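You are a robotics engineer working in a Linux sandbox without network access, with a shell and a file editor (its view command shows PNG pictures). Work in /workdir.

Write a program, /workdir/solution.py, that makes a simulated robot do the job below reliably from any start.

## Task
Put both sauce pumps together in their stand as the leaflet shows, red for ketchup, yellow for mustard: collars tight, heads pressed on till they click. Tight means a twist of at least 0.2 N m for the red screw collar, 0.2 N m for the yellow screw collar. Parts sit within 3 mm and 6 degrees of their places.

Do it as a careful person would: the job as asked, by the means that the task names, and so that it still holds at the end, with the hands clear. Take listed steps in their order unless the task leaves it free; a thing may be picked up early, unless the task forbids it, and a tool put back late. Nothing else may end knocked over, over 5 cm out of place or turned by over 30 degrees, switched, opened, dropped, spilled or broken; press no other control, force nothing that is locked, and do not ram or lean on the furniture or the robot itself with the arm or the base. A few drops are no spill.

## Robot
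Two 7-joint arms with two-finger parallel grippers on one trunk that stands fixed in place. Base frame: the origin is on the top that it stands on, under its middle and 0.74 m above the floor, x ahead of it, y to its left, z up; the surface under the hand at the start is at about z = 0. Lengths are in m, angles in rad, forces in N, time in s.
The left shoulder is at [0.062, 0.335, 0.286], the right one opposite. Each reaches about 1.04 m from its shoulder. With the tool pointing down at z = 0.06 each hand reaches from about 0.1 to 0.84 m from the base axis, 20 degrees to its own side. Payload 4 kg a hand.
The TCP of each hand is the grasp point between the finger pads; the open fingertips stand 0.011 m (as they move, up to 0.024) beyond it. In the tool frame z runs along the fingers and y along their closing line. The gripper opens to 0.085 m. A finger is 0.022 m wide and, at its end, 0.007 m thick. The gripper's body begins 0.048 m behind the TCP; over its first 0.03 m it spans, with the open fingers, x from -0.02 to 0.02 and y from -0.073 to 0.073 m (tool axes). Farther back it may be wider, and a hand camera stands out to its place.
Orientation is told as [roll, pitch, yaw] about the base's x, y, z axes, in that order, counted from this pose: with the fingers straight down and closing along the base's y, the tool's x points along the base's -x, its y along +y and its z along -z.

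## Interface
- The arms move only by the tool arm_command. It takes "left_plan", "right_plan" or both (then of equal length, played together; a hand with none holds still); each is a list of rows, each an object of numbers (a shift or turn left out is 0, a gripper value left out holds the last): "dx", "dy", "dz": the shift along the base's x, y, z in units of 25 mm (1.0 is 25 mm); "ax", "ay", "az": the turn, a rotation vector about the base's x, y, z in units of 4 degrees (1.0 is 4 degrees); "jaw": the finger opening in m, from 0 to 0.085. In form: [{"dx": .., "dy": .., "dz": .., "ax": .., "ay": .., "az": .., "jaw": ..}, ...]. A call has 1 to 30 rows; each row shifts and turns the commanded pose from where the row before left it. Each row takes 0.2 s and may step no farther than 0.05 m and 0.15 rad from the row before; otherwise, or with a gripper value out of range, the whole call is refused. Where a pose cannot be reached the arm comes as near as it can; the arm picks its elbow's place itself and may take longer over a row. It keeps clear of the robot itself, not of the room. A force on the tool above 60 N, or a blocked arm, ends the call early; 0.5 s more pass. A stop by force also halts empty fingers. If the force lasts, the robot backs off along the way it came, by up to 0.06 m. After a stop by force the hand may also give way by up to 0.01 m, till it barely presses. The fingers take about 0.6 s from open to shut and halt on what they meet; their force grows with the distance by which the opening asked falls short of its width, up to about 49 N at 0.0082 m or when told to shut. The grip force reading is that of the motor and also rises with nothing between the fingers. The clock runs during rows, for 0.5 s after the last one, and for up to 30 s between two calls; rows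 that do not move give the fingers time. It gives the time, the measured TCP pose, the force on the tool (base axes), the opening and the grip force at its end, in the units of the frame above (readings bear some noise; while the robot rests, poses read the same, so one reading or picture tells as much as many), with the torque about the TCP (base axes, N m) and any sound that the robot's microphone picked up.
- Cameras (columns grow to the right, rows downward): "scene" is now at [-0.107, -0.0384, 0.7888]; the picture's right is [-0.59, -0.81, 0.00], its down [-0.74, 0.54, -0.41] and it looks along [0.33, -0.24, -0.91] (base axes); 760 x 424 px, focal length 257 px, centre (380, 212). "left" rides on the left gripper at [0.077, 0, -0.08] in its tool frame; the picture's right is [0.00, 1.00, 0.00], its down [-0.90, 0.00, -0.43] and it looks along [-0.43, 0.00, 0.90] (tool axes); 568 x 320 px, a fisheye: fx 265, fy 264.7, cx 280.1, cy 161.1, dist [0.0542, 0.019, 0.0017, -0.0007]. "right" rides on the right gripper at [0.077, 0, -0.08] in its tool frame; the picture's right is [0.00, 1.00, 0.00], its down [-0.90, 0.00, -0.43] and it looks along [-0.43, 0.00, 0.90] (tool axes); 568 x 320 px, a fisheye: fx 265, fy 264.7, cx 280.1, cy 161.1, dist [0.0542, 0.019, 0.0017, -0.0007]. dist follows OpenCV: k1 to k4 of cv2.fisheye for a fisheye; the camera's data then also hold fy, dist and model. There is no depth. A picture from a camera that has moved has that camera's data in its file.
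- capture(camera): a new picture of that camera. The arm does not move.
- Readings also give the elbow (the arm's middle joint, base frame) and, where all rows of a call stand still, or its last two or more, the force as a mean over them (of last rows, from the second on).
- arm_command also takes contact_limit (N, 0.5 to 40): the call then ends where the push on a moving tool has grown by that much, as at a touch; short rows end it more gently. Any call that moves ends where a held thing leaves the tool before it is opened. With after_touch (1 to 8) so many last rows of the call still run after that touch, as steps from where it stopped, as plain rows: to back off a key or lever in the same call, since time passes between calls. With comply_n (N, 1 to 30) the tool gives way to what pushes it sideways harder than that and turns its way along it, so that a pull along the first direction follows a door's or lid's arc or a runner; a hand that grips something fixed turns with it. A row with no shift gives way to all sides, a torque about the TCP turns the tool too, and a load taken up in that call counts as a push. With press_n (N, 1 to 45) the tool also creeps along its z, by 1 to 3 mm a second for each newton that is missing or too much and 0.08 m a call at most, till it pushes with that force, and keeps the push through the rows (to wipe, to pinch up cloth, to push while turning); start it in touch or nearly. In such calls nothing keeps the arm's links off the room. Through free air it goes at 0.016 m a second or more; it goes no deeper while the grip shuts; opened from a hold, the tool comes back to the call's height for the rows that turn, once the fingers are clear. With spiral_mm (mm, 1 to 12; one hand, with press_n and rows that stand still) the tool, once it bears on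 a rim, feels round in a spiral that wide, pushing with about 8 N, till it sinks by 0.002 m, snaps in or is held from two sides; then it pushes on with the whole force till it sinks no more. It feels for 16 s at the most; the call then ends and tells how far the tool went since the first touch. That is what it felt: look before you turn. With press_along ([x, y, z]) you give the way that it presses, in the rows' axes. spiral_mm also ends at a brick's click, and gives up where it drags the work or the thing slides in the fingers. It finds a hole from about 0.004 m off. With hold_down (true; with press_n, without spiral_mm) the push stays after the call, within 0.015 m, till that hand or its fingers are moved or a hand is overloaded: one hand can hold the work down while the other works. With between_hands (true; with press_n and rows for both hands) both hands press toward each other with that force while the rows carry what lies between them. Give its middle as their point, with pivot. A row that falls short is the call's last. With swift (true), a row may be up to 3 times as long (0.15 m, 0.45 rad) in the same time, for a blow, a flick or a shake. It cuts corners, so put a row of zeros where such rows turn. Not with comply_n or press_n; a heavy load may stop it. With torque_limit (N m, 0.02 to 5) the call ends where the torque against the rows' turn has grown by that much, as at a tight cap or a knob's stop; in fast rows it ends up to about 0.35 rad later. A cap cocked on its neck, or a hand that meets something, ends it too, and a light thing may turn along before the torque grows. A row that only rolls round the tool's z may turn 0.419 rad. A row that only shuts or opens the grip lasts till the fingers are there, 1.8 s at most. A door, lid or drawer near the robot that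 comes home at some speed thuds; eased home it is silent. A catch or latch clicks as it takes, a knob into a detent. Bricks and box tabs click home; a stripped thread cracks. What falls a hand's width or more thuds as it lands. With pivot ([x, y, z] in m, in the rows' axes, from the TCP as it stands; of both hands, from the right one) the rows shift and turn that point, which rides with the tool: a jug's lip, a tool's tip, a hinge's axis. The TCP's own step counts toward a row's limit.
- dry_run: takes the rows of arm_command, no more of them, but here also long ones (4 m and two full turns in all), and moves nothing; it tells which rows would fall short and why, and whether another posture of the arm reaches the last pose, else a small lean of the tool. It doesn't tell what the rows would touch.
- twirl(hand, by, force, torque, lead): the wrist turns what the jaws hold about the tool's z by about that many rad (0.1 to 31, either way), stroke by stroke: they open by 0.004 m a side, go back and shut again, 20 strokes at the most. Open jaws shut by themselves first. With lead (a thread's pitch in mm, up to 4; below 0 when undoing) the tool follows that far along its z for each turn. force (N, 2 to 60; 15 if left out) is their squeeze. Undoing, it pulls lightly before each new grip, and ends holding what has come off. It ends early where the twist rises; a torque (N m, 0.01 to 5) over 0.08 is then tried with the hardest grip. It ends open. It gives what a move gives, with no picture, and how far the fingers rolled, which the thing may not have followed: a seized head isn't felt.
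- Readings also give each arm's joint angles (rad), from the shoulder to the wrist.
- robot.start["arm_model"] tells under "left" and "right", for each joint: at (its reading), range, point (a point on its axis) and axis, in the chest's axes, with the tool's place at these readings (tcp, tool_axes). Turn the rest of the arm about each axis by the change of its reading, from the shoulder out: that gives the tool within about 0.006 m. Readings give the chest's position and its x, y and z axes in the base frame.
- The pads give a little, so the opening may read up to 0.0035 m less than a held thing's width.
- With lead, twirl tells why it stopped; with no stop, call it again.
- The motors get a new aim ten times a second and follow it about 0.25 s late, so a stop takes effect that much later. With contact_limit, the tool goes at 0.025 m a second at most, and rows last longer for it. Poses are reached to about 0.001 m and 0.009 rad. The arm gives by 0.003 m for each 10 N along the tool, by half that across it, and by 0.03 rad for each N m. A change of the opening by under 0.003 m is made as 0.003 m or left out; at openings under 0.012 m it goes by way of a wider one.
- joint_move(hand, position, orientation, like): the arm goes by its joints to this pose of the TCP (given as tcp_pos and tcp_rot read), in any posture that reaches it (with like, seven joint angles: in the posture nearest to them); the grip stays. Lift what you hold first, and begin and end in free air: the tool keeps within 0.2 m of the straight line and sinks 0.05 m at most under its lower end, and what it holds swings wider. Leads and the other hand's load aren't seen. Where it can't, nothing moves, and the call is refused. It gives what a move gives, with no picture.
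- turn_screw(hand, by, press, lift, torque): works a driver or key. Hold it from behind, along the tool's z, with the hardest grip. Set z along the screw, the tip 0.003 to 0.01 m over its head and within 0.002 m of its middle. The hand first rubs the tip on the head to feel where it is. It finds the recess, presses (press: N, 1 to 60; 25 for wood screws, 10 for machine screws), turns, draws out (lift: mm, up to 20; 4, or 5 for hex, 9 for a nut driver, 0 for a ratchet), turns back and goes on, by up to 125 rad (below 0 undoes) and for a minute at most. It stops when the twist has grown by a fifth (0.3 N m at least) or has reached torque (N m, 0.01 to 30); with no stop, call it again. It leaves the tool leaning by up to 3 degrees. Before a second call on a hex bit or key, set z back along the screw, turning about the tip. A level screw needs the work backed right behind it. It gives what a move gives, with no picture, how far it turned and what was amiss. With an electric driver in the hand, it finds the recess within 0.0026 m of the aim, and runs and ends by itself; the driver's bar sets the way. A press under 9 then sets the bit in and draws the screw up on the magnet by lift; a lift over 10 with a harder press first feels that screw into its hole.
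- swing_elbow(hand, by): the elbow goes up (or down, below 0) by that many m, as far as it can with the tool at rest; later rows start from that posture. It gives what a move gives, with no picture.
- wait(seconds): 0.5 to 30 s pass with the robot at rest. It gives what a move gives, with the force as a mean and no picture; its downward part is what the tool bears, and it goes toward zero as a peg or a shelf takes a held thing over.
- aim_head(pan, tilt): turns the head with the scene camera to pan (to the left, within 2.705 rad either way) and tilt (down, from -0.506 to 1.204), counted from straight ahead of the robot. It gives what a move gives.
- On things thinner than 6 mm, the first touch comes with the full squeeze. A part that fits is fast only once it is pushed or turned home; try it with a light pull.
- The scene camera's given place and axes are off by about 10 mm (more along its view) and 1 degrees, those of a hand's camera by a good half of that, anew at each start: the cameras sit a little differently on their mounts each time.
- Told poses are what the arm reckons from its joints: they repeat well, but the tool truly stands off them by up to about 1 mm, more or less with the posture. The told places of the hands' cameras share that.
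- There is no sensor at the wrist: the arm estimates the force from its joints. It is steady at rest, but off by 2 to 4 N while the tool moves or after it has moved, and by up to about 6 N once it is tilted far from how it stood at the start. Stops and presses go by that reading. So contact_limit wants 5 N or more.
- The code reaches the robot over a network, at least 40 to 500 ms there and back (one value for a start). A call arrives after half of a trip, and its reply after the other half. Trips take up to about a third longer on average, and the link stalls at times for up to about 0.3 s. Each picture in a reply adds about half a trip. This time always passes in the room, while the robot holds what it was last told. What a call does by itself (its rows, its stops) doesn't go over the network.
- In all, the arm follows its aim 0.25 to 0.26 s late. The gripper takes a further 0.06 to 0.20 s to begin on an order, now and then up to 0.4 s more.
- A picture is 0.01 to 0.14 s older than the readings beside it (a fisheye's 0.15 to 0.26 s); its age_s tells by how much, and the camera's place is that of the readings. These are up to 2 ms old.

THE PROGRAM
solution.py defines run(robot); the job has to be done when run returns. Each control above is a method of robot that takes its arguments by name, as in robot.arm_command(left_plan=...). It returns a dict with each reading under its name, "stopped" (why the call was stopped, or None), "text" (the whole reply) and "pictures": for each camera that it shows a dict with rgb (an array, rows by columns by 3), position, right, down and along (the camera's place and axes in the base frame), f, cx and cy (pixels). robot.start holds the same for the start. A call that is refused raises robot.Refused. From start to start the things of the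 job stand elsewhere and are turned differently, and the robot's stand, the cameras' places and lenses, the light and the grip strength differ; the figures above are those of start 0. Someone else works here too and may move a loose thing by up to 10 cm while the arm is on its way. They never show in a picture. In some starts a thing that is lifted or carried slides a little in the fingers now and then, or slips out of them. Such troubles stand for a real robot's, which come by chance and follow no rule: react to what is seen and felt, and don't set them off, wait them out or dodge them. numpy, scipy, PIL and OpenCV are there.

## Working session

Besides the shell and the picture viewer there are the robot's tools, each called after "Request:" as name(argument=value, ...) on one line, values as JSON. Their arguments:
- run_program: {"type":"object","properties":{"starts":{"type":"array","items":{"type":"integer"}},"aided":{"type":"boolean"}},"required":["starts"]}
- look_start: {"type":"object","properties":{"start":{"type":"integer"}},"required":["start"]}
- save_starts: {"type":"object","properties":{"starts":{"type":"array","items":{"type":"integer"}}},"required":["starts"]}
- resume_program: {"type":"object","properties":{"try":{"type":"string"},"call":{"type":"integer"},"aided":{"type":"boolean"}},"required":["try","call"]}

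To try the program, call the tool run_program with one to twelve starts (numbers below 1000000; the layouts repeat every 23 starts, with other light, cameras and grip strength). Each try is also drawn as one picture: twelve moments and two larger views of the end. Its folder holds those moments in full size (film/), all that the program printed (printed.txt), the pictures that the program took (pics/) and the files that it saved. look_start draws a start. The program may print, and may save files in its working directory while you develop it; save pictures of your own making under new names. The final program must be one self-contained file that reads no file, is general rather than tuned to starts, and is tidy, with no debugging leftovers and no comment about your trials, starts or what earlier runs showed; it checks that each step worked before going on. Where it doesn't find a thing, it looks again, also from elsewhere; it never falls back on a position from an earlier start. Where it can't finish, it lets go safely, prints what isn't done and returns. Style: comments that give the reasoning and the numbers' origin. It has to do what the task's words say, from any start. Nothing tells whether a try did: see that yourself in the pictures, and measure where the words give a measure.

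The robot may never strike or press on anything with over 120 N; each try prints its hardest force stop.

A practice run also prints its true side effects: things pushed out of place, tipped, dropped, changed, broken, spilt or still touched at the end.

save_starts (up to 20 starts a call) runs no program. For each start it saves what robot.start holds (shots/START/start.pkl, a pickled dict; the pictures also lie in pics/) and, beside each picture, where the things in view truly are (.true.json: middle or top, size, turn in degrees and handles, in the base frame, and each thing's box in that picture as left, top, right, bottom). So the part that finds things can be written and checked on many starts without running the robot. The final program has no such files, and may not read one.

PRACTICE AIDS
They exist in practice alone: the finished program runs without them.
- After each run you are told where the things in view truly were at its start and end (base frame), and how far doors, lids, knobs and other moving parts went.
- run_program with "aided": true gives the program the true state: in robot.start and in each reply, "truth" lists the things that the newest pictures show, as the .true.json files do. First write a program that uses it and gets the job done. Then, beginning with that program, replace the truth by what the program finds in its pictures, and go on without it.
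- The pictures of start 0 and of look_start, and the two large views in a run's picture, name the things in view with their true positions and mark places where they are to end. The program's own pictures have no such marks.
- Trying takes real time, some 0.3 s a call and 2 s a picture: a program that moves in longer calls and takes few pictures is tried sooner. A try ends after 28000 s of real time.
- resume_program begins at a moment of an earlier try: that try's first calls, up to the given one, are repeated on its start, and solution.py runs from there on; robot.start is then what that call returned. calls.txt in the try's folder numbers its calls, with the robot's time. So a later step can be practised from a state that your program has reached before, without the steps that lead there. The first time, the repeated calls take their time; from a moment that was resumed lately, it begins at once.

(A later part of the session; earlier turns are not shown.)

```bash
cd /workdir && cat src/65_plan.py
```

```text
# ---------------------------------------------------------------- grips, places, and the choice among them

FINGER_ROOM = 0.0014  # the least room round a finger; the ball's tee leaves little more
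TAKING = ((0.020, 0), (0.009, 4))  # how much wider than a part the fingers come down, and what that costs
LETTING_GO = 0.009
HANDS_APART = 0.007  # the least room between the two grippers on one part
MEETING = (0.45, -0.05, 0.42), (0.7, 0.05, 0.45)  # the corners of the space where they meet, clear above all things
WAITING = 0.16  # how far back along itself a tool is clear of the other arm's bulk
BLOCKER_COST = 100  # costs are about seconds, and clearing a thing away takes a minute and has its risks


class Grip:
    """The tool's pose in a part's frame, and the width between the pads. A `proven` one holds the part already."""

    def __init__(self, tool, width, cost=0.0, proven=False):
        self.tool, self.width, self.cost, self.proven = tool, width, cost, proven


def side_grips(kind, width, band, heights, headings=(0,), spots=(0,), cost=0, upended=False):
    """The ways to close the pads on the band of a part between two heights; in mm and degrees.

    The tool leans about its closing line; `heights` are those of the pads' lowest corner, `spots` lie along y.
    """
    part = Thing(kind, Pose(kind.height * EZ, TOOL_DOWN) if upended else Pose())
    line = np.outer(np.arange(band[0] + 0.5, band[1]), EZ)
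    links = gripper(width * MM)[gripper(width * MM)[:, 2] < fingertip(width * MM) - 0.055]  # they mustn't touch first
    for lean, (k, height), beyond in itertools.product(range(-90, 91, 15), enumerate(heights), (7, 4, 0, -3)):
        tips = Pose((-np.sign(lean) * beyond, 0, height + 11 * abs(np.sin(lean * DEG))), turn(lean * DEG * EY) @ TOOL_DOWN)
        across, _, behind = tips.local(line).T
        touch = ((np.abs(across) < 9) & (behind < -2) & (behind > -35)).sum()  # a pad is 22 by 37 mm
        if touch < min(len(line), 3) or beyond and not lean:
            continue
        price = cost + 1.5 * k + 0.12 * abs(lean) + 0.0018 * lean ** 2 + 0.05 * abs(beyond)
        price += 6 * max(1 - touch / min(len(line), 12), 0)
        tcp = Pose(tips.p * MM - fingertip(width * MM) * tips.axis, tips.R)
        for heading, spot in itertools.product(headings, spots):
            tool = Pose.flat(0, spot * MM, 0, heading * DEG) @ tcp
            opened, shut = (placed(balls, tool) for balls in (gripper((width + 6) * MM), links))
            if clearance(opened, [part], -1) > FINGER_ROOM and clearance(shut, [part], -1) > 0.004:
                yield Grip(part.pose.inverse() @ tool, width * MM, price + 0.1 * abs(spot))


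@functools.cache
def grips(kind):
    """All grips on a kind of part, the best first. The widths are what the fingers read."""
    ways = {JAR: [dict(width=58, band=(60, 100), heights=(70, 82), headings=(90,), spots=(0, -25, 25)),
                  dict(width=2.5, band=(80, 100), heights=(85,), spots=(-53.8, 53.8), cost=12)],  # by an end wall
            LID: [dict(width=35.6, band=(10, 25), heights=(12,), headings=range(0, 180, 15)),
                  dict(width=58, band=(15, 19), heights=(10,), headings=(90,), spots=(0, -25, 25), upended=True)],
            BARREL: [dict(width=33.5, band=(110, 113), heights=(104, 98))],
            BALL: [dict(width=12, band=(3, 9), heights=(1, 2))],
            SPRING: [dict(width=17.6, band=(0, 40), heights=(28, 22))],
            PLUNGER: [dict(width=10.5, band=(11, 66), heights=(45, 35, 28, 13)),
                      dict(width=10.5, band=(0, 55), heights=(30, 22), upended=True)],
            COLLAR: [dict(width=44.5, band=(0, 18), heights=(5, 9)),
                     dict(width=18.5, band=(18, 24), heights=(19.3,), cost=12),  # by its boss, in a bay
                     dict(width=44.5, band=(6, 24), heights=(12,), upended=True)],
            HEAD: [dict(width=35.5, band=(25, 30), heights=(12, 18), headings=range(0, 360, 15)),
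                   dict(width=27.8, band=(0, 14), heights=(-10,), headings=(0, 180)),  # below its spout, when it lies
                   dict(width=27.8, band=(5, 30), heights=(18,), headings=range(0, 360, 30), upended=True)]}
    return sorted((grip for way in ways[kind] for grip in side_grips(kind, **way)), key=lambda grip: grip.cost)


def equivalents(pose, kind):
    """The poses in which a thing of this kind looks the same. A round one that lies has its y level in the first."""
    n, first = (kind.symmetry, 0) if kind.symmetry else (18, np.arctan2(pose.R[2, 1], pose.R[2, 0]))
    poses = [pose @ Pose(R=turn((first + 2 * np.pi * k / n) * EZ)) for k in range(n)]
    if kind is SPRING and pose.tilt > 45 * DEG:  # its ends are alike
        poses += [pose @ Pose(kind.height * EZ, TOOL_DOWN) for pose in poses]
    return poses


def takeovers(part, tool, width):
    """The grips with which a second hand can take a part over from this tool, and then stand it on its foot.

    Yields each with the second tool's pose relative to the first.
    """
    def swept(pose, width):
        balls = np.vstack([gripper(width), gripper(width + TAKING[0][0])])
        return np.vstack([placed(balls, pose.shifted(-back * pose.axis)) for back in (0, 0.02, 0.05)])

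    first = swept(tool, width)
    for grip in (grip for grip in grips(part.kind) if grip.cost < 8 and grip.tool.axis[2] < -0.8):
        for other in (pose @ grip.tool for pose in equivalents(part.pose, part.kind)):
            second = swept(other, grip.width)
            if (cdist(first[:, :3], second[:, :3]) - first[:, 3:] - second[:, 3]).min() > HANDS_APART:
                yield grip, tool.inverse() @ other


class Place:
    """Where a part goes: upright, `depth` below a point of its host, the mouth. In mm and degrees.

    A part's `skirt` passes the mouth before anything can touch. The part may be let go up to `drop` above its place,
    by a tool that leans by up to `lean`. A push fit is pressed home with `push`, in N. With `rest`, it lies down.
    """

    def __init__(self, host, mouth, depth, skirt=0, drop=0, lean=90, push=0, yaw=None, rest=Pose()):
        self.host, self.mouth, self.depth, self.skirt = host, np.multiply(mouth, MM), depth * MM, skirt * MM
        self.drop, self.lean, self.push, self.yaw, self.rest = drop * MM, lean * DEG, push, yaw, rest

    @property
    def pose(self):
        upright = Pose.flat(*self.host.pose.p, self.host.pose.yaw)
        return Pose.flat(*upright(self.mouth) - (self.depth + self.skirt) * EZ,
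                         upright.yaw if self.yaw is None else self.yaw) @ self.rest

    @property
    def aside(self):
        """How far the mouth of a leaning host lies beside the place."""
        return (self.host.pose(self.mouth) - (self.pose @ self.rest.inverse()).p) * [1, 1, 0]

    def pose_near(self, pose, kind):
        """Of the equivalent poses in this place, the one that is least turned from a given one."""
        twist = (self.pose.inverse() @ pose).yaw
        if kind.symmetry:
            twist = round(twist * kind.symmetry / (2 * np.pi)) * 2 * np.pi / kind.symmetry
        return self.pose @ Pose(R=turn(twist * EZ))


class Visit:
    """A way straight down to a tool pose and up again, to take a part or to leave it."""

    def __init__(self, part, grip, tool, opening, cost, place=None, drop=0.0):
        self.part, self.grip, self.tool, self.opening = part, grip, tool, opening
        self.cost, self.place, self.drop = cost, place, drop
        self.hand = self.top = self.posture = None
        self.blockers, self.seconds = [], 0.0
        # A finger gets into the mouth of a lying jar only along itself, from this far off.
        self.entry = -0.04 * tool.axis * (part.kind is JAR and grip.width < 0.01 and part.pose.lies)


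class Planner:
    """Chooses hand and grip for one part. `loose` things may be cleared out of the way; all others stay."""

    def __init__(self, cell, part, loose, imagined=()):
        self.cell, self.part = cell, part
        self.loose = [thing for thing in loose if thing is not part]
        self.fixed = [thing for thing in [*cell.things, *imagined] if thing is not part and thing not in loose]
        self.robot = {hand: [MAST, hand.other.base, hand.other.bulk(hand.other.parking())] for hand in cell.hands}

    def _crowding(self, tools, part, grip, opening):
        """For each tool pose, what it costs to have the fingers there, open and shut; infinite if they can't be."""
        p, R = np.array([tool.p for tool in tools]), np.array([tool.R for tool in tools])
        opened, shut = (carried(gripper(gap), p, R) for gap in (opening, grip.width))
        both = np.hstack([opened, shut])
        fixed = np.minimum(clearance(both, self.fixed, 0, 0.01), clearance(opened, [] if grip.proven else [part], 0, 0.01))
        loose = clearance(both, self.loose, -1, 0.012)
        beside = clearance(both, [thing for thing in self.fixed if thing.kind in (STAND, LEAFLET)], -1, 0.008)
        cost = 600 * (0.012 - loose.clip(0)) + 600 * (0.008 - beside) + BLOCKER_COST * (loose < 0.003)
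        return np.where(fixed > FINGER_ROOM, cost + self.cell.waver(len(tools)), np.inf)

    def _usable(self, pose, grip, lean):
        tools = [turned @ grip.tool for turned in equivalents(pose, self.part.kind)]
        return [tool for tool in tools if -tool.axis[2] > np.cos(lean + 5 * DEG)
                and any(hand.arm.spans(tool) for hand in self.cell.hands)]

    def takings(self, grip):
        """The ways to take the part with a grip, as far as the gripper alone decides."""
        tools, visits = self._usable(self.part.pose, grip, 75 * DEG), []
        for margin, price in TAKING if tools else ():
            opening = min(grip.width + margin, OPEN)
            visits += [Visit(self.part, grip, tool, opening, cost + price + 20 * (1 + tool.axis[2]))
                       for tool, cost in zip(tools, self._crowding(tools, self.part, grip, opening)) if cost < np.inf]
        return visits

    def leavings(self, grip, places):
        """Likewise to leave it, from the least height at which the fingers have room."""
        visits, opening = [], grip.width + LETTING_GO
        for place in places:
            tools, part = self._usable(place.pose, grip, place.lean), self.part.at(place.pose)
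            for drop in np.arange(0, place.drop + MM / 2, MM) if tools else ():
                raised = [tool.shifted(drop * EZ) for tool in tools]
                if place.drop and self._crowding(raised[:1], part, grip, opening)[0] == np.inf:
                    continue
                visits += [Visit(part, grip, tool, opening, cost, place, drop)
                           for tool, cost in zip(raised, self._crowding(raised, part, grip, opening)) if cost < np.inf]
                break
        return visits

    def _complete(self, hand, visit, posture):
        """The visit with the arm's way up from this posture, and what stands in that way; None if there is none."""
        grip, tool = visit.grip, visit.tool
        load = self.part.at(grip.tool.inverse()).balls
        fingers = np.vstack([gripper(visit.opening), gripper(grip.width)])
        rises = np.arange(0, 0.3, 0.01)
        p, R = tool.p + visit.entry + np.outer(rises, EZ), np.tile(tool.R, (len(rises), 1, 1))
        everything = carried(np.vstack([gripper(OPEN), fingers, load]), p, R)
        free = clearance(everything, self.fixed + self.loose, -1, 0.03) > TRAVEL_ROOM + 0.002
        free &= clearance(carried(fingers, p, R), [visit.part], 0, 0.03) > TRAVEL_ROOM
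        free &= rises > (visit.place.depth - visit.drop + 0.025 if visit.place else 0)
        for floor, price in ((self.cell.floor, 0), (0.06, 15)):  # at full stretch the arm can't go straight up so far
            high = free & (clearance(everything, [], floor) > TRAVEL_ROOM + 0.002)
            n = high.argmax() + 1
            path = hand.arm.follow(posture, [Pose(p[n - 1], tool.R)]) if high.any() else None
            if path is not None:
                break
        else:
            return None
        to_robot = hand.room(path, fingers, self.robot[hand], -1).min()
        if to_robot < 0.008:
            return None
        column = carried(fingers, p[:n], R[:n])
        beside_part = clearance(column[:, :len(fingers) // 2], [] if grip.proven else [visit.part]).min()
        if min(clearance(column, self.fixed).min(), beside_part) < FINGER_ROOM:
            return None
        links = hand.arm.link_balls(path)[:, 3:]
        if clearance(links, self.fixed).min() < 0.01:
            return None
        swept = np.hstack([column, carried(load, p[:n], R[:n])])[0 if visit.place else 1:]
        done = copy.copy(visit)
        done.hand, done.top, done.posture = hand, Pose(p[n - 1], tool.R), path[-1]
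        done.blockers = [thing for thing in self.loose if min(clearance(links, [thing], -1).min() - 0.007,
                                                              clearance(column, [thing], -1).min(),
                                                              clearance(swept, [thing], -1).min() + 0.002) < 0.003]
        done.cost = visit.cost % BLOCKER_COST + BLOCKER_COST * len(done.blockers)
        done.cost += price + 300 * max(0.04 - to_robot, 0)
        return done

    def best_visit(self, hand, visits, near, limit=np.inf):
        """The visit that is best for a hand that comes from the posture `near`."""
        visits = sorted((visit for visit in visits if visit.cost < limit and hand.arm.spans(visit.tool)),
                        key=lambda visit: visit.cost)[:36]
        found = hand.arm.postures([visit.tool for visit in visits], near, 8)
        options = [(visit.cost + seconds, seconds, visit, q) for visit, some in zip(visits, found) for seconds, q in some]
        best = None
        for total, seconds, visit, q in sorted(options, key=lambda option: option[0])[:25]:
            if best and total >= best.cost + best.seconds:
                break
            done = self._complete(hand, visit, q)
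            if done and (not best or done.cost + seconds < best.cost + best.seconds):
                best, done.seconds = done, seconds
        return best

    def can_take(self):
        return any(self.best_visit(hand, takings, hand.joints)
                   for grip in grips(self.part.kind) for takings in [self.takings(grip)] for hand in self.cell.hands)

    def transfer(self, places):
        """The best pair of visits that takes the part to one of the places; None if there is none."""
        options = [(grip.cost + min(visit.cost for visit in takings), grip, takings)
                   for grip in grips(self.part.kind)
                   if any(-grip.tool.axis[2] > np.cos(place.lean + DEG) for place in places)
                   for takings in [self.takings(grip)] if takings]
        best, best_total, limit = None, np.inf, np.inf
        for cost, grip, takings in sorted(options, key=lambda option: option[0]):
            if cost > limit:
                break
            leavings = self.leavings(grip, places)
            if cost + min((visit.cost for visit in leavings), default=np.inf) >= limit:
                continue
            for hand in self.cell.hands:
                take = self.best_visit(hand, takings, hand.joints, limit - grip.cost)
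                leave = take and self.best_visit(hand, leavings, take.posture, limit - grip.cost - take.cost)
                if leave:
                    cost = grip.cost + take.cost + leave.cost
                    total = cost + 0.5 * (take.seconds + leave.seconds + 8 * (not hand.other.parked))
                    if total < best_total:
                        best, best_total, limit = (take, leave), total, min(limit, cost + 2)
        return best

    def first_half(self):
        """The best visit that takes the part so that the other hand can take it over; None if there is none."""
        visits = [visit for grip in grips(self.part.kind) for takings in [self.takings(grip)]
                  for visit in sorted(takings, key=lambda visit: visit.cost)[:4]]
        for visit in sorted(visits, key=lambda visit: visit.cost + 0.3 * visit.grip.cost):
            takes = [take for hand in self.cell.hands if (take := self.best_visit(hand, [visit], hand.joints))]
            if takes and any(takeovers(self.part, visit.tool, visit.grip.width)):
                return min(takes, key=lambda take: take.cost + take.seconds)
        return None

    def meeting(self, giver):
        """How the other hand takes the load over: its grip, its pose relative to the giver, and the two postures."""
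        taker, side = giver.other, np.sign(giver.arm.shoulder[1])

        def faces(pose, way):
            return way * pose.axis[1] > 0.5 and pose.axis[2] < 0.1 and pose.axis[0] > -0.2

        def drawn_back(hand, q):
            return hand.arm.follow(q, [hand.arm.pose(q) @ Pose(-WAITING * EZ)])

        for grip, offset in itertools.islice(takeovers(self.part.at(giver.pose @ giver.hold), giver.pose, giver.gap), 6):
            turns = Rotation.from_quat(self.cell.rng.normal(size=(3000, 4))).as_matrix()
            poses = [Pose(self.cell.rng.uniform(*MEETING), R) for R in turns]
            poses = [pose for pose in poses if faces(pose, -side) and faces(pose @ offset, side)][:50]
            found = zip(giver.arm.postures(poses, giver.joints, 6),
                        taker.arm.postures([pose @ offset for pose in poses], taker.joints, 6))
            pairs = sorted(((a[0], b[0]) for a, b in found if a and b), key=lambda pair: pair[0][0] + pair[1][0])
            for (_, q), (_, q_taker) in pairs:
                leaving, coming = drawn_back(giver, q), drawn_back(taker, q_taker)
                if leaving is not None and coming is not None and all(
                        hand.room(path[-1:], gripper(OPEN), [MAST, hand.other.bulk(other)])[0] > TRAVEL_ROOM
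                        for hand, path, other in ((giver, leaving, q_taker), (taker, coming, q))):
                    return grip, offset, q, coming[-1]
        raise Trouble(f"the hands can't meet to pass the {self.part}")
```

```bash
cd /workdir && cat src/60_hand.py
```

```text
# ---------------------------------------------------------------- moving

TRAVEL_ROOM = 0.02  # kept round the arm and its load on free moves
BLIND_HEIGHT = 0.28  # the leaflet's easel, the tallest thing on the counter, is 0.265 m high


class Trouble(Exception):
    """Something didn't go as planned; the caller looks again and tries anew."""


class Cell:
    """The robot and what it knows of its surroundings."""

    def __init__(self, robot):
        self.robot, self.readings, self.heard = robot, robot.start, ""
        self.things = []
        self.floor = BLIND_HEIGHT  # nothing goes lower till the counter has been surveyed
        self.hands = [Hand(self, name) for name in HANDS]
        self.setbacks, self.rng = 0, np.random.default_rng(0)

    def waver(self, n):
        """Random costs that grow with the setbacks in a step, so that what has failed is tried another way."""
        return self.rng.uniform(0, min(3 * self.setbacks, 12), n)

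    def call(self, name, **arguments):
        try:
            reply = getattr(self.robot, name)(**arguments)
        except self.robot.Refused as refusal:
            raise Trouble(f"{name} was refused: {refusal}") from None
        if "left_tcp_pos" in reply:
            self.readings = reply
        self.heard += str(reply.get("heard", ""))
        return reply

    def photograph(self, camera):
        self.call("wait", seconds=0.6)  # the arm settles, and a fisheye's picture is up to 0.26 s old
        bulk = []
        for hand in self.hands:
            bulk += [placed(gripper(hand.gap), hand.pose),
                     hand.arm.link_balls(hand.joints)[0, :None if hand.camera is not camera else -4],
                     [[*hand.arm.shoulder[:2], z, 0.048] for z in np.arange(0.04, 0.3, 0.03)]]
        return View(self.call("capture", camera=camera.name)["pictures"][camera.name], camera, np.vstack(bulk))


class Hand:
    """One arm with its gripper and camera."""

    def __init__(self, cell, name):
        self.cell, self.name, self.arm = cell, name, Arm(cell.readings, name)
        self.camera = Camera(name)
        self.aim = self.pose  # rows count from the commanded pose, which is not told
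        self.load, self.hold, self.width = None, None, 0.0  # the thing in the fingers, its pose in the tool frame
        self.parked = False
        self.base = Thing(Kind("base", [cylinder(96, 0, 340)]), Pose(self.arm.shoulder * [1, 1, 0]))

    # ---- readings

    def read(self, key):
        return np.array(self.cell.readings[f"{self.name}_{key}"])

    @property
    def pose(self):
        return Pose(self.read("tcp_pos"), Rotation.from_euler("xyz", self.read("tcp_rot")).as_matrix() @ TOOL_DOWN)

    @property
    def joints(self):
        return self.read("joint angles")

    @property
    def gap(self):
        return float(self.read("finger_gap").clip(0, OPEN))

    @property
    def other(self):
        return self.cell.hands[self.cell.hands[0] is self]

    def remoteness(self, point):
        """How ill this hand suits for looking at a point, in metres; an arm that is out already is nearer."""
        return np.linalg.norm(self.arm.shoulder - point) + 0.15 * self.parked

    def look(self):
        return self.cell.photograph(self.camera)

    # ---- room

    def bulk(self, q):
        """The arm in this posture as an obstacle for the other one."""
        p, _, joints, _ = self.arm.forward(q)
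        knots = np.vstack([joints[0, [1, 3, 5]], p]) / MM
        return Thing(Kind("arm", [rod(width, a - 30 * unit(b - a), b + 30 * unit(b - a))
                                  for width, a, b in zip((140, 130, 220), knots, knots[1:])]))

    def obstacles(self):
        return [MAST, self.other.base, self.other.bulk(self.other.joints), *self.cell.things]

    def tool_balls(self):
        """The gripper and its load as spheres in the tool frame."""
        return np.vstack([gripper(self.gap), *([self.load.at(self.hold).balls] if self.load else [])])

    @property
    def sag(self):
        """How far the gripper or its load reaches below the TCP."""
        return -(self.tool_balls() @ np.r_[self.pose.R[2], -1]).min()

    def room(self, q, balls, obstacles, floor=None):
        """For each posture the room round the links and round these spheres, which ride with the tool."""
        p, R, joints, _ = self.arm.forward(q)
        links, tool = self.arm.link_balls(q)[:, 3:], carried(balls, p, R)
        floor = self.cell.floor if floor is None else floor
        room = clearance(np.hstack([links[:, 9:], tool]), [self.base, *obstacles], floor)
        room = np.minimum(room, clearance(links[:, :9], obstacles))
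        shoulder, upper_arm = joints[:, 1:2], joints[:, 3:4] - joints[:, 1:2]
        offset = tool[..., :3] - shoulder
        share = ((offset * upper_arm).sum(-1) / (upper_arm ** 2).sum(-1)).clip(0, 1)
        to_upper_arm = np.linalg.norm(offset - share[..., None] * upper_arm, axis=-1) - tool[..., 3] - 0.07
        return np.minimum(room, to_upper_arm.min(1))

    # ---- free moves, by the joints

    def route(self, goal):
        """Postures that lead to the goal along clear straight lines in joint space: direct, or by a detour."""
        start, balls, obstacles = self.joints, self.tool_balls(), self.obstacles()
        ends = np.array([start, goal])
        ends_p, ends_room = self.arm.forward(ends)[0], self.room(ends, balls, obstacles)

        def clear(a, b):
            path = np.linspace(a, b, int(np.abs(b - a).max() / 0.03) + 2)
            # An end that is tight itself asks for less, but the room has to grow away from it.
            away = np.linalg.norm(self.arm.forward(path)[0][:, None] - ends_p, axis=2)
            needed = np.minimum((ends_room - 0.003 + 0.1 * away).min(1), TRAVEL_ROOM)
            return (self.room(path, balls, obstacles) >= needed).all()

        def shifted(q, by):
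            pose = self.arm.pose(q)
            return self.arm.solve(pose.p[None] + by, pose.R[None], q[None], 6)[0][0]

        def detours():
            yield []
            for away in (*np.outer((0.05, 0.1, 0.18, 0.28), EZ), (0.12, 0, 0.1), (0.25, 0, 0.1)):
                a, b = shifted(start, away), shifted(goal, away)
                yield from ([a], [b], [shifted((start + goal) / 2, away)], [a, b])
            # Two trees of clear ways grow from the ends till they meet.
            rng, trees = self.cell.rng, ([[start]], [[goal]])
            for k in range(2000):
                mine, theirs = trees[k % 2], trees[1 - k % 2]
                aim = start + rng.random() * (goal - start) + rng.normal(0, rng.uniform(0.3, 1), 7)
                aim = aim.clip(self.arm.low, self.arm.high)
                way = min(mine, key=lambda way: np.linalg.norm(way[-1] - aim))
                q = way[-1] + (aim - way[-1]) * min(1, rng.uniform(0.1, 0.7) / np.abs(aim - way[-1]).max())
                if clear(way[-1], q):
                    mine.append(way + [q])
                    rest = min(theirs, key=lambda way: np.linalg.norm(way[-1] - q))
                    if clear(q, rest[-1]):
                        yield (way + [q] + rest[::-1])[::-1 if k % 2 else 1][1:-1]

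        for vias in detours():
            knots = [start, *vias, goal]
            if all(clear(a, b) for a, b in zip(knots, knots[1:])):
                for k in range(len(knots) - 2, 0, -1):
                    if clear(knots[k - 1], knots[k + 1]):
                        del knots[k]
                return [q for a, b in zip(knots, knots[1:]) for q in self._legs(a, b)]
        raise Trouble(f"no clear way for the {self.name} arm")

    def _legs(self, a, b):
        """Split a line till joint_move has no reason to leave it: it wants 0.2 m of bow and 0.05 m of sag at most."""
        p = self.arm.forward(np.linspace(a, b, 11))[0]
        bow = np.linalg.norm(p - np.linspace(p[0], p[-1], 11), axis=1).max()
        if bow < 0.14 and p[:, 2].min() > p[[0, -1], 2].min() - 0.03:
            return [b]
        return self._legs(a, (a + b) / 2) + self._legs((a + b) / 2, b)

    def travel(self, goal, pose=None):
        """Go to a posture; `pose` is the exact pose that it stands for."""
        legs, splits = self.route(goal), 0
        self.parked = False
        while legs:
            aim = pose if pose is not None and len(legs) == 1 else self.arm.pose(legs[0])
            try:
                reply = self.cell.call("joint_move", hand=self.name, position=aim.p.tolist(), like=legs[0].tolist(),
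                                       orientation=roll_pitch_yaw(aim.R @ TOOL_DOWN))
            except Trouble:  # the robot finds no way of its own for so long a leg
                if splits == 3:
                    self.cell.setbacks += 1
                    raise
                legs, splits = [(self.joints + legs[0]) / 2, *legs], splits + 1
                continue
            self.aim = self.pose if reply["stopped"] else aim
            self.check_load()
            if reply["stopped"]:
                raise Trouble(f"the {self.name} arm was stopped: {reply['stopped']}")
            del legs[0]

    def best_of(self, poses, extra_costs):
        """Of these poses the one that is cheapest to reach with room round it, as (posture, pose)."""
        extra_costs = extra_costs + self.cell.waver(len(poses))
        spanned = [i for i, pose in enumerate(poses) if self.arm.spans(pose)]
        options = [(cost + extra_costs[i], i, q)
                   for i, found in zip(spanned, self.arm.postures([poses[i] for i in spanned], self.joints, 6))
                   for cost, q in found]
        balls, obstacles = self.tool_balls(), self.obstacles()
        for _, i, q in sorted(options, key=lambda option: option[0]):
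            if self.room(q[None], balls, obstacles)[0] >= TRAVEL_ROOM:
                return q, poses[i]
        raise Trouble(f"the {self.name} arm reaches none of the poses")

    def parking(self):
        """A posture high up and turned out to the arm's own side, with the elbow back, out of the other arm's way."""
        if self.parked:
            return self.joints
        heading = np.sign(self.arm.shoulder[1]) * 55 * DEG
        spot = self.arm.shoulder + turn(heading * EZ) @ [0.42, 0, 0.16]
        poses = [Pose(spot, turn(heading * EZ) @ turn(-lean * EY) @ turn(yaw * EZ) @ TOOL_DOWN)
                 for lean in (0, 30 * DEG) for yaw in np.arange(8) * 45 * DEG]
        costs, postures = map(np.array, zip(*itertools.chain(*self.arm.postures(poses, self.joints, 6))))
        elbows = self.arm.forward(postures)[2][:, 3]
        return postures[np.argmin(costs + 20 * elbows[:, 0])]

    def park(self):
        if not self.parked:
            self.travel(self.parking())
            self.parked = True

    # ---- straight moves and the fingers

    def rows(self, rows, **guard):
        reply = self.cell.call("arm_command", **{f"{self.name}_plan": rows}, **guard)
        self.check_load()
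        return reply

    def dropped(self):
        return self.gap < max(self.width - 0.004, self.width / 2)

    def check_load(self):
        if self.load and self.dropped():
            raise Trouble(f"the {self.load} slipped out of the fingers")

    def glide(self, pose, speed=0.1, jaw=None, **guard):
        """A straight move. Returns whether it got to its end; a stop that no guard asked for is trouble."""
        start = self.aim
        far, angle = start.apart(pose)
        n = min(int(max(far / (0.2 * speed), angle / 0.1)) + 1, 30)  # a row lasts 0.2 s
        step = np.r_[(pose.p - start.p) / 0.025, turn_vector(pose.R @ start.R.T) / (4 * DEG)] / n
        rows = [dict(zip(("dx", "dy", "dz", "ax", "ay", "az"), step.tolist()))] * n
        self.aim = pose
        stopped = self.rows(rows + ([] if jaw is None else [{"jaw": float(jaw)}]), **guard)["stopped"]
        if stopped:  # a touch leaves the command on the line, as far along as the tool got; other stops, at the tool
            share = (self.pose.p - start.p) @ (pose.p - start.p) / max(far, MM) ** 2
            self.aim = start.towards(pose, share) if "row's line" in stopped else self.pose
            if not guard:
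                raise Trouble(f"the {self.name} arm was stopped: {stopped}")
        return not stopped

    def push(self, force, **feeling):
        """Creep straight down till the tool pushes with this force."""
        self.rows([{}] * 3, press_n=force, press_along=[0, 0, -1], **feeling)
        self.aim = self.pose

    def line_up(self, point, play=0.0):
        """Sideways, till the tool is within `play` of the upright line through a point."""
        way = (point - self.pose.p) * [1, 1, 0]
        if np.linalg.norm(way) > play + 0.0006:
            self.glide(self.aim.shifted(way - play * unit(way)), 0.01)

    def settle(self, pose):
        """Go to a pose and make up for what the arm falls short by: its aims lie on a 1 mm grid, and its joints stick.

        Later moves count from where the tool then is, so they keep the correction.
        """
        self.glide(pose, 0.03)
        far, angle = pose.apart(self.pose)
        if far > 0.003 or angle > 1.5 * DEG:  # a stop has left the command elsewhere than reckoned
            self.aim = self.pose
            self.glide(pose, 0.03)
        for _ in range(2):
            error = pose.p - self.pose.p
            if np.hypot(*error[:2]) > 0.0006:
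                self.glide(self.aim.shifted(0.8 * error * [1, 1, 0]))
        self.aim = Pose(self.pose.p, self.aim.R)

    def jaw(self, gap):
        if gap == 0 or abs(gap - self.gap) > 0.002:
            self.rows([{"jaw": float(min(gap, OPEN))}])


def camera_pose(target, direction, distance, roll=0.0):
    """The tool pose whose camera looks at the target along `direction`. At roll 0 it rides on the far side."""
    level = unit(direction * [1, 1, 0])
    down = turn(roll * direction) @ unit(np.cross(direction, np.cross(-level - EZ, direction)))
    return Pose(target - distance * direction, np.transpose([np.cross(down, direction), down, direction])) \
        @ CAMERA.inverse()


def slant(heading, off_vertical):
    """A direction that points down, leaning toward a heading."""
    return turn(heading * EZ) @ [np.sin(off_vertical), 0, -np.cos(off_vertical)]
```

```bash
cd /workdir && sed -n 1,300p src/80_job.py
```

```text
# ---------------------------------------------------------------- the job

# The leaflet's steps, in its order: each part with its host, the height of the host's mouth, and what else a Place
# takes. The pushes stay well under the 40 N that the fingers hold along their pads.
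STEPS = {JAR: (STAND, 60.3, dict(depth=54.3, lean=45)),
         LID: (JAR, 100, dict(depth=6, lean=30, push=20)),
         BARREL: (LID, 25, dict(depth=111, drop=20)),
         BALL: (BARREL, 113, dict(depth=60, drop=68, lean=60)),
         SPRING: (BARREL, 113, dict(depth=58, drop=46)),
         PLUNGER: (BARREL, 113, dict(depth=18, push=22)),
         COLLAR: (PLUNGER, 66, dict(depth=38, skirt=18, lean=30)),
         HEAD: (PLUNGER, 66, dict(depth=12, lean=15, push=27))}
TOUCH = 7  # N: a moving arm's force reading is off by up to 4
RUB = 16  # N: more than a piston or a head rubs with, and too little to tip it in the fingers if it bears on a rim
PITCH = 3  # mm; a collar goes down two turns
TWIST = 0.35  # N m: the 0.2 asked for, and room for the error of a torque that is reckoned from the joints
GRIPPED = np.r_[0.8 * MM, 0.8 * MM, 0.3 * MM, 0.6 * DEG, 0.7 * DEG, 2 * DEG]  # how far a part sits off, in tool axes
SLID = np.r_[5 * MM, 0.8 * MM, 6 * MM, 1 * DEG, 4 * DEG, 8 * DEG]
OVER_PUMPS = 0.21  # a finished pump is 0.193 m high
ATTEMPTS = 8


def entered(off, place):
    """Whether a part that is so far off its place has at least passed the mouth."""
    return np.hypot(*off.p[:2]) < 0.006 and off.p[2] < place.depth - 0.003 and off.tilt < 12 * DEG


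def seated(off):
    """Whether it sits in its place: one that doesn't stands high, aslant or far aside."""
    return np.hypot(*off.p[:2]) < 0.004 and off.p[2] < 0.0025 and off.tilt < 5 * DEG


class Job:
    def __init__(self, robot):
        self.cell = Cell(robot)
        self.counter = Counter(self.cell)
        self.stand = None
        self.pumps = {sauce: {} for sauce in SAUCES}  # the parts that are in place, by kind
        self.finished = {sauce: [] for sauce in SAUCES}  # the kinds whose steps are done
        self.doubted = {}  # where things were when a picture failed to show them, during this step

    @property
    def built(self):
        return [self.stand, *(part for pump in self.pumps.values() for part in pump.values())]

    @property
    def loose(self):
        return [thing for thing in self.counter.others(*self.built) if thing.kind in STEPS]

    def place_of(self, kind, sauce):
        host, height, fitting = STEPS[kind]
        if kind is JAR:
            return Place(self.stand, (BAY_X[sauce], 0, height), **fitting)
        return Place(self.pumps[sauce][host], (0, 0, height), **fitting, yaw=self.stand.pose.yaw if kind is HEAD else None)

    def places_aside(self, part, drop=0):
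        """Places to put a part down. A ball would roll and a barrel topple, so they go to the boards or lie down."""
        places, rest = [], part.kind.rests[part.kind is BARREL]
        if part.kind in (BARREL, BALL):
            spot, depth = (SOCKET, 30) if part.kind is BARREL else (TEE, 0)
            places = [Place(board, mouth, depth) for board, mouth in on_boards(spot, self.cell.things)]
            places = [place for place in places if overlap(part.at(place.pose), self.loose) < -0.003]
        if part.kind is BALL or places and not part.pose.lies:
            return places
        hands = [hand for hand in self.cell.hands if hand.load is part] or self.cell.hands
        spots = {tuple(spot) for hand in hands for spot in self.counter.free_spots(part, self.stand.pose.p, hand)}
        yaws = np.arange(0, 360 / max(part.kind.symmetry, 1), 45) if part.kind.symmetry or rest.lies else [0]
        return places + [Place(Thing(part.kind, Pose.flat(*spot, yaw * DEG)), (0, 0, 0), 0, drop=drop, rest=rest)
                         for spot in sorted(spots) for yaw in yaws]

    # ---- taking a part

    def watch(self, part, view):
        """Make sure that the part is where it was, and that nothing near it has been moved."""
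        near = [thing for thing in self.counter.others(part, *self.built)
                if thing.kind is not LEAFLET and np.linalg.norm(thing.middle - part.middle) < 0.2]
        strays = self.counter.strays(near, view) + ([] if self.counter.review(part, [view]) else [part])
        # What has been looked for and found again in the same place just doesn't show from here.
        strays = [thing for thing in strays
                  if thing not in self.doubted or np.linalg.norm(self.doubted[thing] - thing.middle) > 0.004]
        for thing in strays:
            self.doubted[thing] = thing.middle
            self.counter.lose(thing)
        if strays:
            raise Trouble(f"the {' and the '.join(map(str, strays))} is not where it was")

    def come_down(self, visit, look):
        """Bring the open fingers round a part. `look` refits the part to a picture, at each of three heights."""
        hand, part = visit.hand, visit.part
        hand.other.park()
        hand.jaw(OPEN)
        hand.travel(visit.posture, visit.top)
        planned, relative = part.at(part.pose), part.pose.inverse() @ visit.tool
        top = visit.top.p[2] - visit.tool.p[2]
        # The fingers stay wide open, out of the picture, till they near the part's top or anything else.
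        over = part.skin[:, 2].max() + 0.015 - visit.tool.p[2] - (gripper(OPEN) @ np.r_[visit.tool.R[2], -1]).min()
        narrowing = np.vstack([gripper(gap) for gap in np.linspace(OPEN, visit.opening, 4)])
        while over < top and clearance(placed(narrowing, visit.tool.shifted(over * EZ)), self.cell.things) < 0.012:
            over += 0.005

        def tool(rise):
            look(part, hand.look())
            if np.linalg.norm(part.middle - planned.middle) > 0.005 or part.pose.apart(planned.pose)[1] > 8 * DEG:
                raise Trouble(f"the {part} lies otherwise than it seemed from afar")
            return (part.pose @ relative).shifted(rise * EZ + (rise > 0) * visit.entry * [1, 1, 0])

        if over < top - 0.025:
            hand.glide(tool(over))
        hand.glide(tool(min(over, top)), jaw=visit.opening)
        for offset in [visit.entry] * bool(visit.entry.any()) + [0]:
            goal = (part.pose @ relative).shifted(offset)
            if not hand.glide(goal, 0.025, contact_limit=8) and hand.pose.apart(goal)[0] > 0.002:
                raise Trouble(f"the fingers met something on their way to the {part}")
        hand.settle(tool(0))

    def take(self, visit):
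        hand, part = visit.hand, visit.part
        part.pose = visit.tool @ visit.grip.tool.inverse()  # of its equivalent poses, the one that the grip means
        self.come_down(visit, self.watch)
        hand.jaw(0)
        self.counter.touched.add(part)
        if abs(hand.gap - visit.grip.width) > 0.003:
            hand.jaw(max(visit.opening, hand.gap + LETTING_GO))
            self.counter.lose(part)
            raise Trouble(f"the fingers did not close on the {part} as they should")
        self.cell.things.remove(part)
        hold = hand.pose.inverse() @ part.pose
        centred = -(hold @ visit.grip.tool).p[1] * EY  # the fingers have pushed it to their middle
        hand.load, hand.hold, hand.width = part, hold.shifted(centred), hand.gap
        hand.glide(hand.aim.shifted(0.02 * EZ), 0.04)
        hand.glide(hand.aim.shifted((visit.top.p[2] - hand.aim.p[2]) * EZ))
        self.review_load(hand, hand.look())

    def review_load(self, hand, view):
        """Fit the part in the fingers; unless it is clearly seen to have slid, it is taken to sit firm."""
        tool, part = hand.pose, hand.load
        if part.kind in (BALL, SPRING):  # between the pads too little of them shows
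            return
        pads, held = tool @ Pose((fingertip(hand.gap) - 0.008) * EZ), tool @ hand.hold

        def fitted(pose, slack, reaches, handicap):
            thing = part.at(pose)
            fit([([thing], slack, pads)], [view], self.cell.things, reaches)
            share, n = support(thing, [view], self.cell.things, 0.0015)  # so near, a camera's own error shows
            return share * n / (n + 10) - handicap * (1 + 25 / (n + 1)), thing.pose

        def slid(swing, slide):
            """A looser fit always finds more edges, so it has to win by a margin."""
            start = held.turned(swing * DEG * tool.R[:, 1], pads.p).shifted(-slide * MM * EZ)
            return fitted(start, SLID, (12, 8, 5, 3, 2, 1.5), 0.1)

        options = [(0.2, held), fitted(held, GRIPPED, (6, 4, 2.5, 1.5, 1.5), 0)]
        if options[-1][0] < 0.8:
            options += [slid(swing, slide) for slide in (0, 6) for swing in (0, -8, 8)]
        if max(option[0] for option in options) < 0.5:
            options += [slid(swing, 0) for swing in (-26, -17, 17, 26)]
        hand.hold = tool.inverse() @ max(options, key=lambda option: option[0])[1]

    # ---- leaving a part

    def sight(self, host, views, *parts):
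        """Copies of a host and of what is built with it, moved as one body to where these pictures show them.

        Working relative to these, the errors of arm and camera drop out. The `parts` may hide some of them.
        """
        body = [thing for thing in self.built if thing not in parts] if host in self.built else [host]
        copies = {thing: thing.at(thing.pose) for thing in body}
        if host in self.cell.things:
            others = [*parts, *self.counter.others(*parts, *body)]
            fit([(list(copies.values()), spread(1.2, 0.4, 0.1, 0.3))], views, others, (5, 3, 2, 1.5))
        return copies

    def sight_host(self, host, views, *parts):
        """Where the host is in these pictures. It has some play in its own seat, and a plunger may lean."""
        copies = self.sight(host, views, *parts)
        if host in self.cell.things:
            others = [*parts, *(copies.get(thing, thing) for thing in self.counter.others(host, *parts))]
            play = spread(0.6, 0.1, 1 if host.kind is PLUNGER else 0.1, 0.4)
            fit([([copies[host]], play, Pose(copies[host].pose.p))], views, others, (4, 2.5, 1.5, 1.5))
        return copies[host]

    def leave(self, visit):
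        """Carry the part to its place, put it in and let go."""
        hand, place, part = visit.hand, visit.place, visit.hand.load
        hand.travel(visit.posture, visit.top)
        seen, mouth = copy.copy(place), max(place.depth, visit.drop)

        def tool(rise):
            pose = seen.pose_near(visit.tool @ hand.hold, part.kind)
            return pose.shifted(rise * EZ + (rise > 0) * seen.aside) @ hand.hold.inverse()

        for attempt in range(4):
            for rise in (0.025, 0.008)[attempt > 0:]:
                hand.glide(tool(mouth + rise))
                view = hand.look()
                self.review_load(hand, view)
                seen.host = self.sight_host(place.host, [view], part.at(hand.pose @ hand.hold))
            # A part that is let fall is let go at the height where the fingers have room, however it sits in them.
            goal = tool(0).shifted((visit.tool.p[2] - tool(0).p[2]) * EZ) if visit.drop else tool(0)
            if place.host.kind in (STAND, JAR) and place.depth:
                went_in = self.tip_in(hand, goal, place)
            else:
                hand.settle(tool(mouth + 0.005))
                went_in = self.lower(hand, goal, seen, visit.drop, spiral=4 + 1.5 * attempt)
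            if went_in:
                break
        else:
            raise Trouble(f"the {part} does not go into its place")
        hand.load, part.pose = None, place.pose_near(hand.pose @ hand.hold, part.kind)
        self.cell.things.append(part)
        hand.jaw(visit.opening)
        self.rise(hand, visit)

    def lower(self, hand, goal, place, drop, spiral):
        """Down to the goal, and slowest at the mouth, since a stop acts 0.25 s late. Returns whether the part is in."""
        aim = goal.shifted(-(0 if drop else MM) * EZ)
        inside = aim.shifted(max(place.depth - drop - 0.003, 0) * EZ + place.aside)
        if hand.glide(inside, 0.004, contact_limit=TOUCH) and inside.p[2] > aim.p[2]:
            hand.glide(aim, 0.01, contact_limit=TOUCH)

        def caught():
            """A loose part has to be home by now; a push fit only has to be past the mouth."""
            return hand.pose.p[2] - goal.p[2] > (place.depth - 0.0035 if place.push else 0.0025)

        if not place.depth:  # a part that hangs askew touches the counter early, and then settles by itself
            return hand.pose.p[2] - goal.p[2] < 0.012
        if place.push and caught():
            hand.push(RUB)
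        for _ in range(0 if hand.load.kind is BALL else 2):  # a collar meets two rims
            height = hand.pose.p[2]
            if caught():
                hand.push(RUB if place.push else TOUCH + 3, spiral_mm=spiral)
                hand.line_up(goal.p, 0.0012)  # the spiral drags the part aside within its play
            if height - hand.pose.p[2] < 0.002:
                break
        if caught():
            return False
        if place.push:
            hand.push(place.push)
            hand.line_up(goal.p)
        return True

    def tip_in(self, hand, goal, place):
        """A jar has 1.2 mm of play in its bay, a lid 0.5 mm on its jar, and both swing in the fingers on a rim.

        So one corner goes in first, well clear of the walls, and these then guide it. Returns whether it is in.
        """
        part, foot = goal @ hand.hold, hand.load.kind.solids[0]
        side, end = np.copysign(1, (hand.arm.shoulder - part.p) @ part.R[:, :2])  # the tool tips toward its shoulder
        corner = part((side * foot.a, end * foot.b, place.depth))

        def tool(across, along, down, roll, pitch):
            """Shifted toward the corner's two walls, in mm, and tipped about that corner, in degrees."""
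            tipped = goal.shifted(place.depth * EZ).turned(part.R @ [-end * pitch, side * roll, 0] * DEG, corner)
            return tipped.shifted(part.R @ [side * across, end * along, -down] * MM)

        hand.settle(tool(-3, -3, -5, 6, 3))  # the other corners are then 6 mm higher
        stages = [(-3, 2, 3.5, 6, 3), (-3, 1.5, 4, 6, 0), (2, 1.5, 4, 6, 0), (1.5, 1.5, 4.5, 0, 0),
                  (0.5, 0.5, min(place.depth / MM, 12), 0, 0)]
        way = [(tool(-3, -3, 3.5, 6, 3), 0.004, TOUCH), *((tool(*stage), 0.01, RUB) for stage in stages),
               (goal, 0.025, RUB)]
        for pose, speed, limit in way:
            if not hand.glide(pose, speed, contact_limit=limit):
                break
        if not place.push:
            return hand.pose.p[2] - goal.p[2] < place.depth / 2  # from there it slides home by its own weight
        if hand.pose.apart(goal)[1] > 2 * DEG:
            return False
        hand.push(place.push)
        return hand.pose.p[2] - goal.p[2] < 0.001  # with one rib on the rim, a lid's middle is 3 mm high

    def rise(self, hand, visit):
        hand.glide(hand.aim.shifted(0.015 * EZ), 0.03)
        hand.glide(hand.aim.shifted(max(visit.top.p[2] - hand.aim.p[2], 0) * EZ))

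    def inspect(self, hand, part, place, count=2):
        """Look at a part from several sides. Returns its pose relative to its place; None if it isn't seen there."""
        hand.jaw(OPEN)
        views = self.counter.look_round(hand, part.pose(part.kind.height * EZ), count, 0.2, (45, 30), [hand.look()])
        copies = self.sight(place.host, views, part)
        error = copies[place.host].pose @ place.host.pose.inverse()
        others = [copies.get(thing, thing) for thing in self.counter.others(part)]
        play = spread(0.8 if part.kind is PLUNGER else 1.5, 3, 3, 4)  # a piston stays in its bore, however it leans
        starts = [Pose()]
        if part.kind is LID:  # it may rest on the jar's rim with one of its ribs
            starts += [Pose(0.003 * EZ, turn(way * lean * DEG)) for lean in (3.3 * EX, 7 * EY) for way in (-1, 1)]
        options = [part.at(error @ part.pose @ start) for start in starts]
        for option in options:
            fit([([option], play, Pose(option.pose.p))], views, others, (8, 5, 3, 2, 1.5))
        shares = [support(option, views, others)[0] - 0.02 * (k > 0) for k, option in enumerate(options)]
        return (error @ place.pose).inverse() @ options[np.argmax(shares)].pose if max(shares) >= FOUND else None

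    def check_bore(self, hand, part, barrel):
        """Make sure that a ball or a spring is in its barrel; in doubt, with the other camera too."""
        for eye in (hand, hand.other):
            eye.jaw(OPEN)
            for view in self.counter.look_round(eye, barrel.pose(BARREL.height * EZ), 1, 0.16, (0.1, 3)):
                if shows_in_bore(part.kind, self.sight_host(barrel, [view]), view):
```

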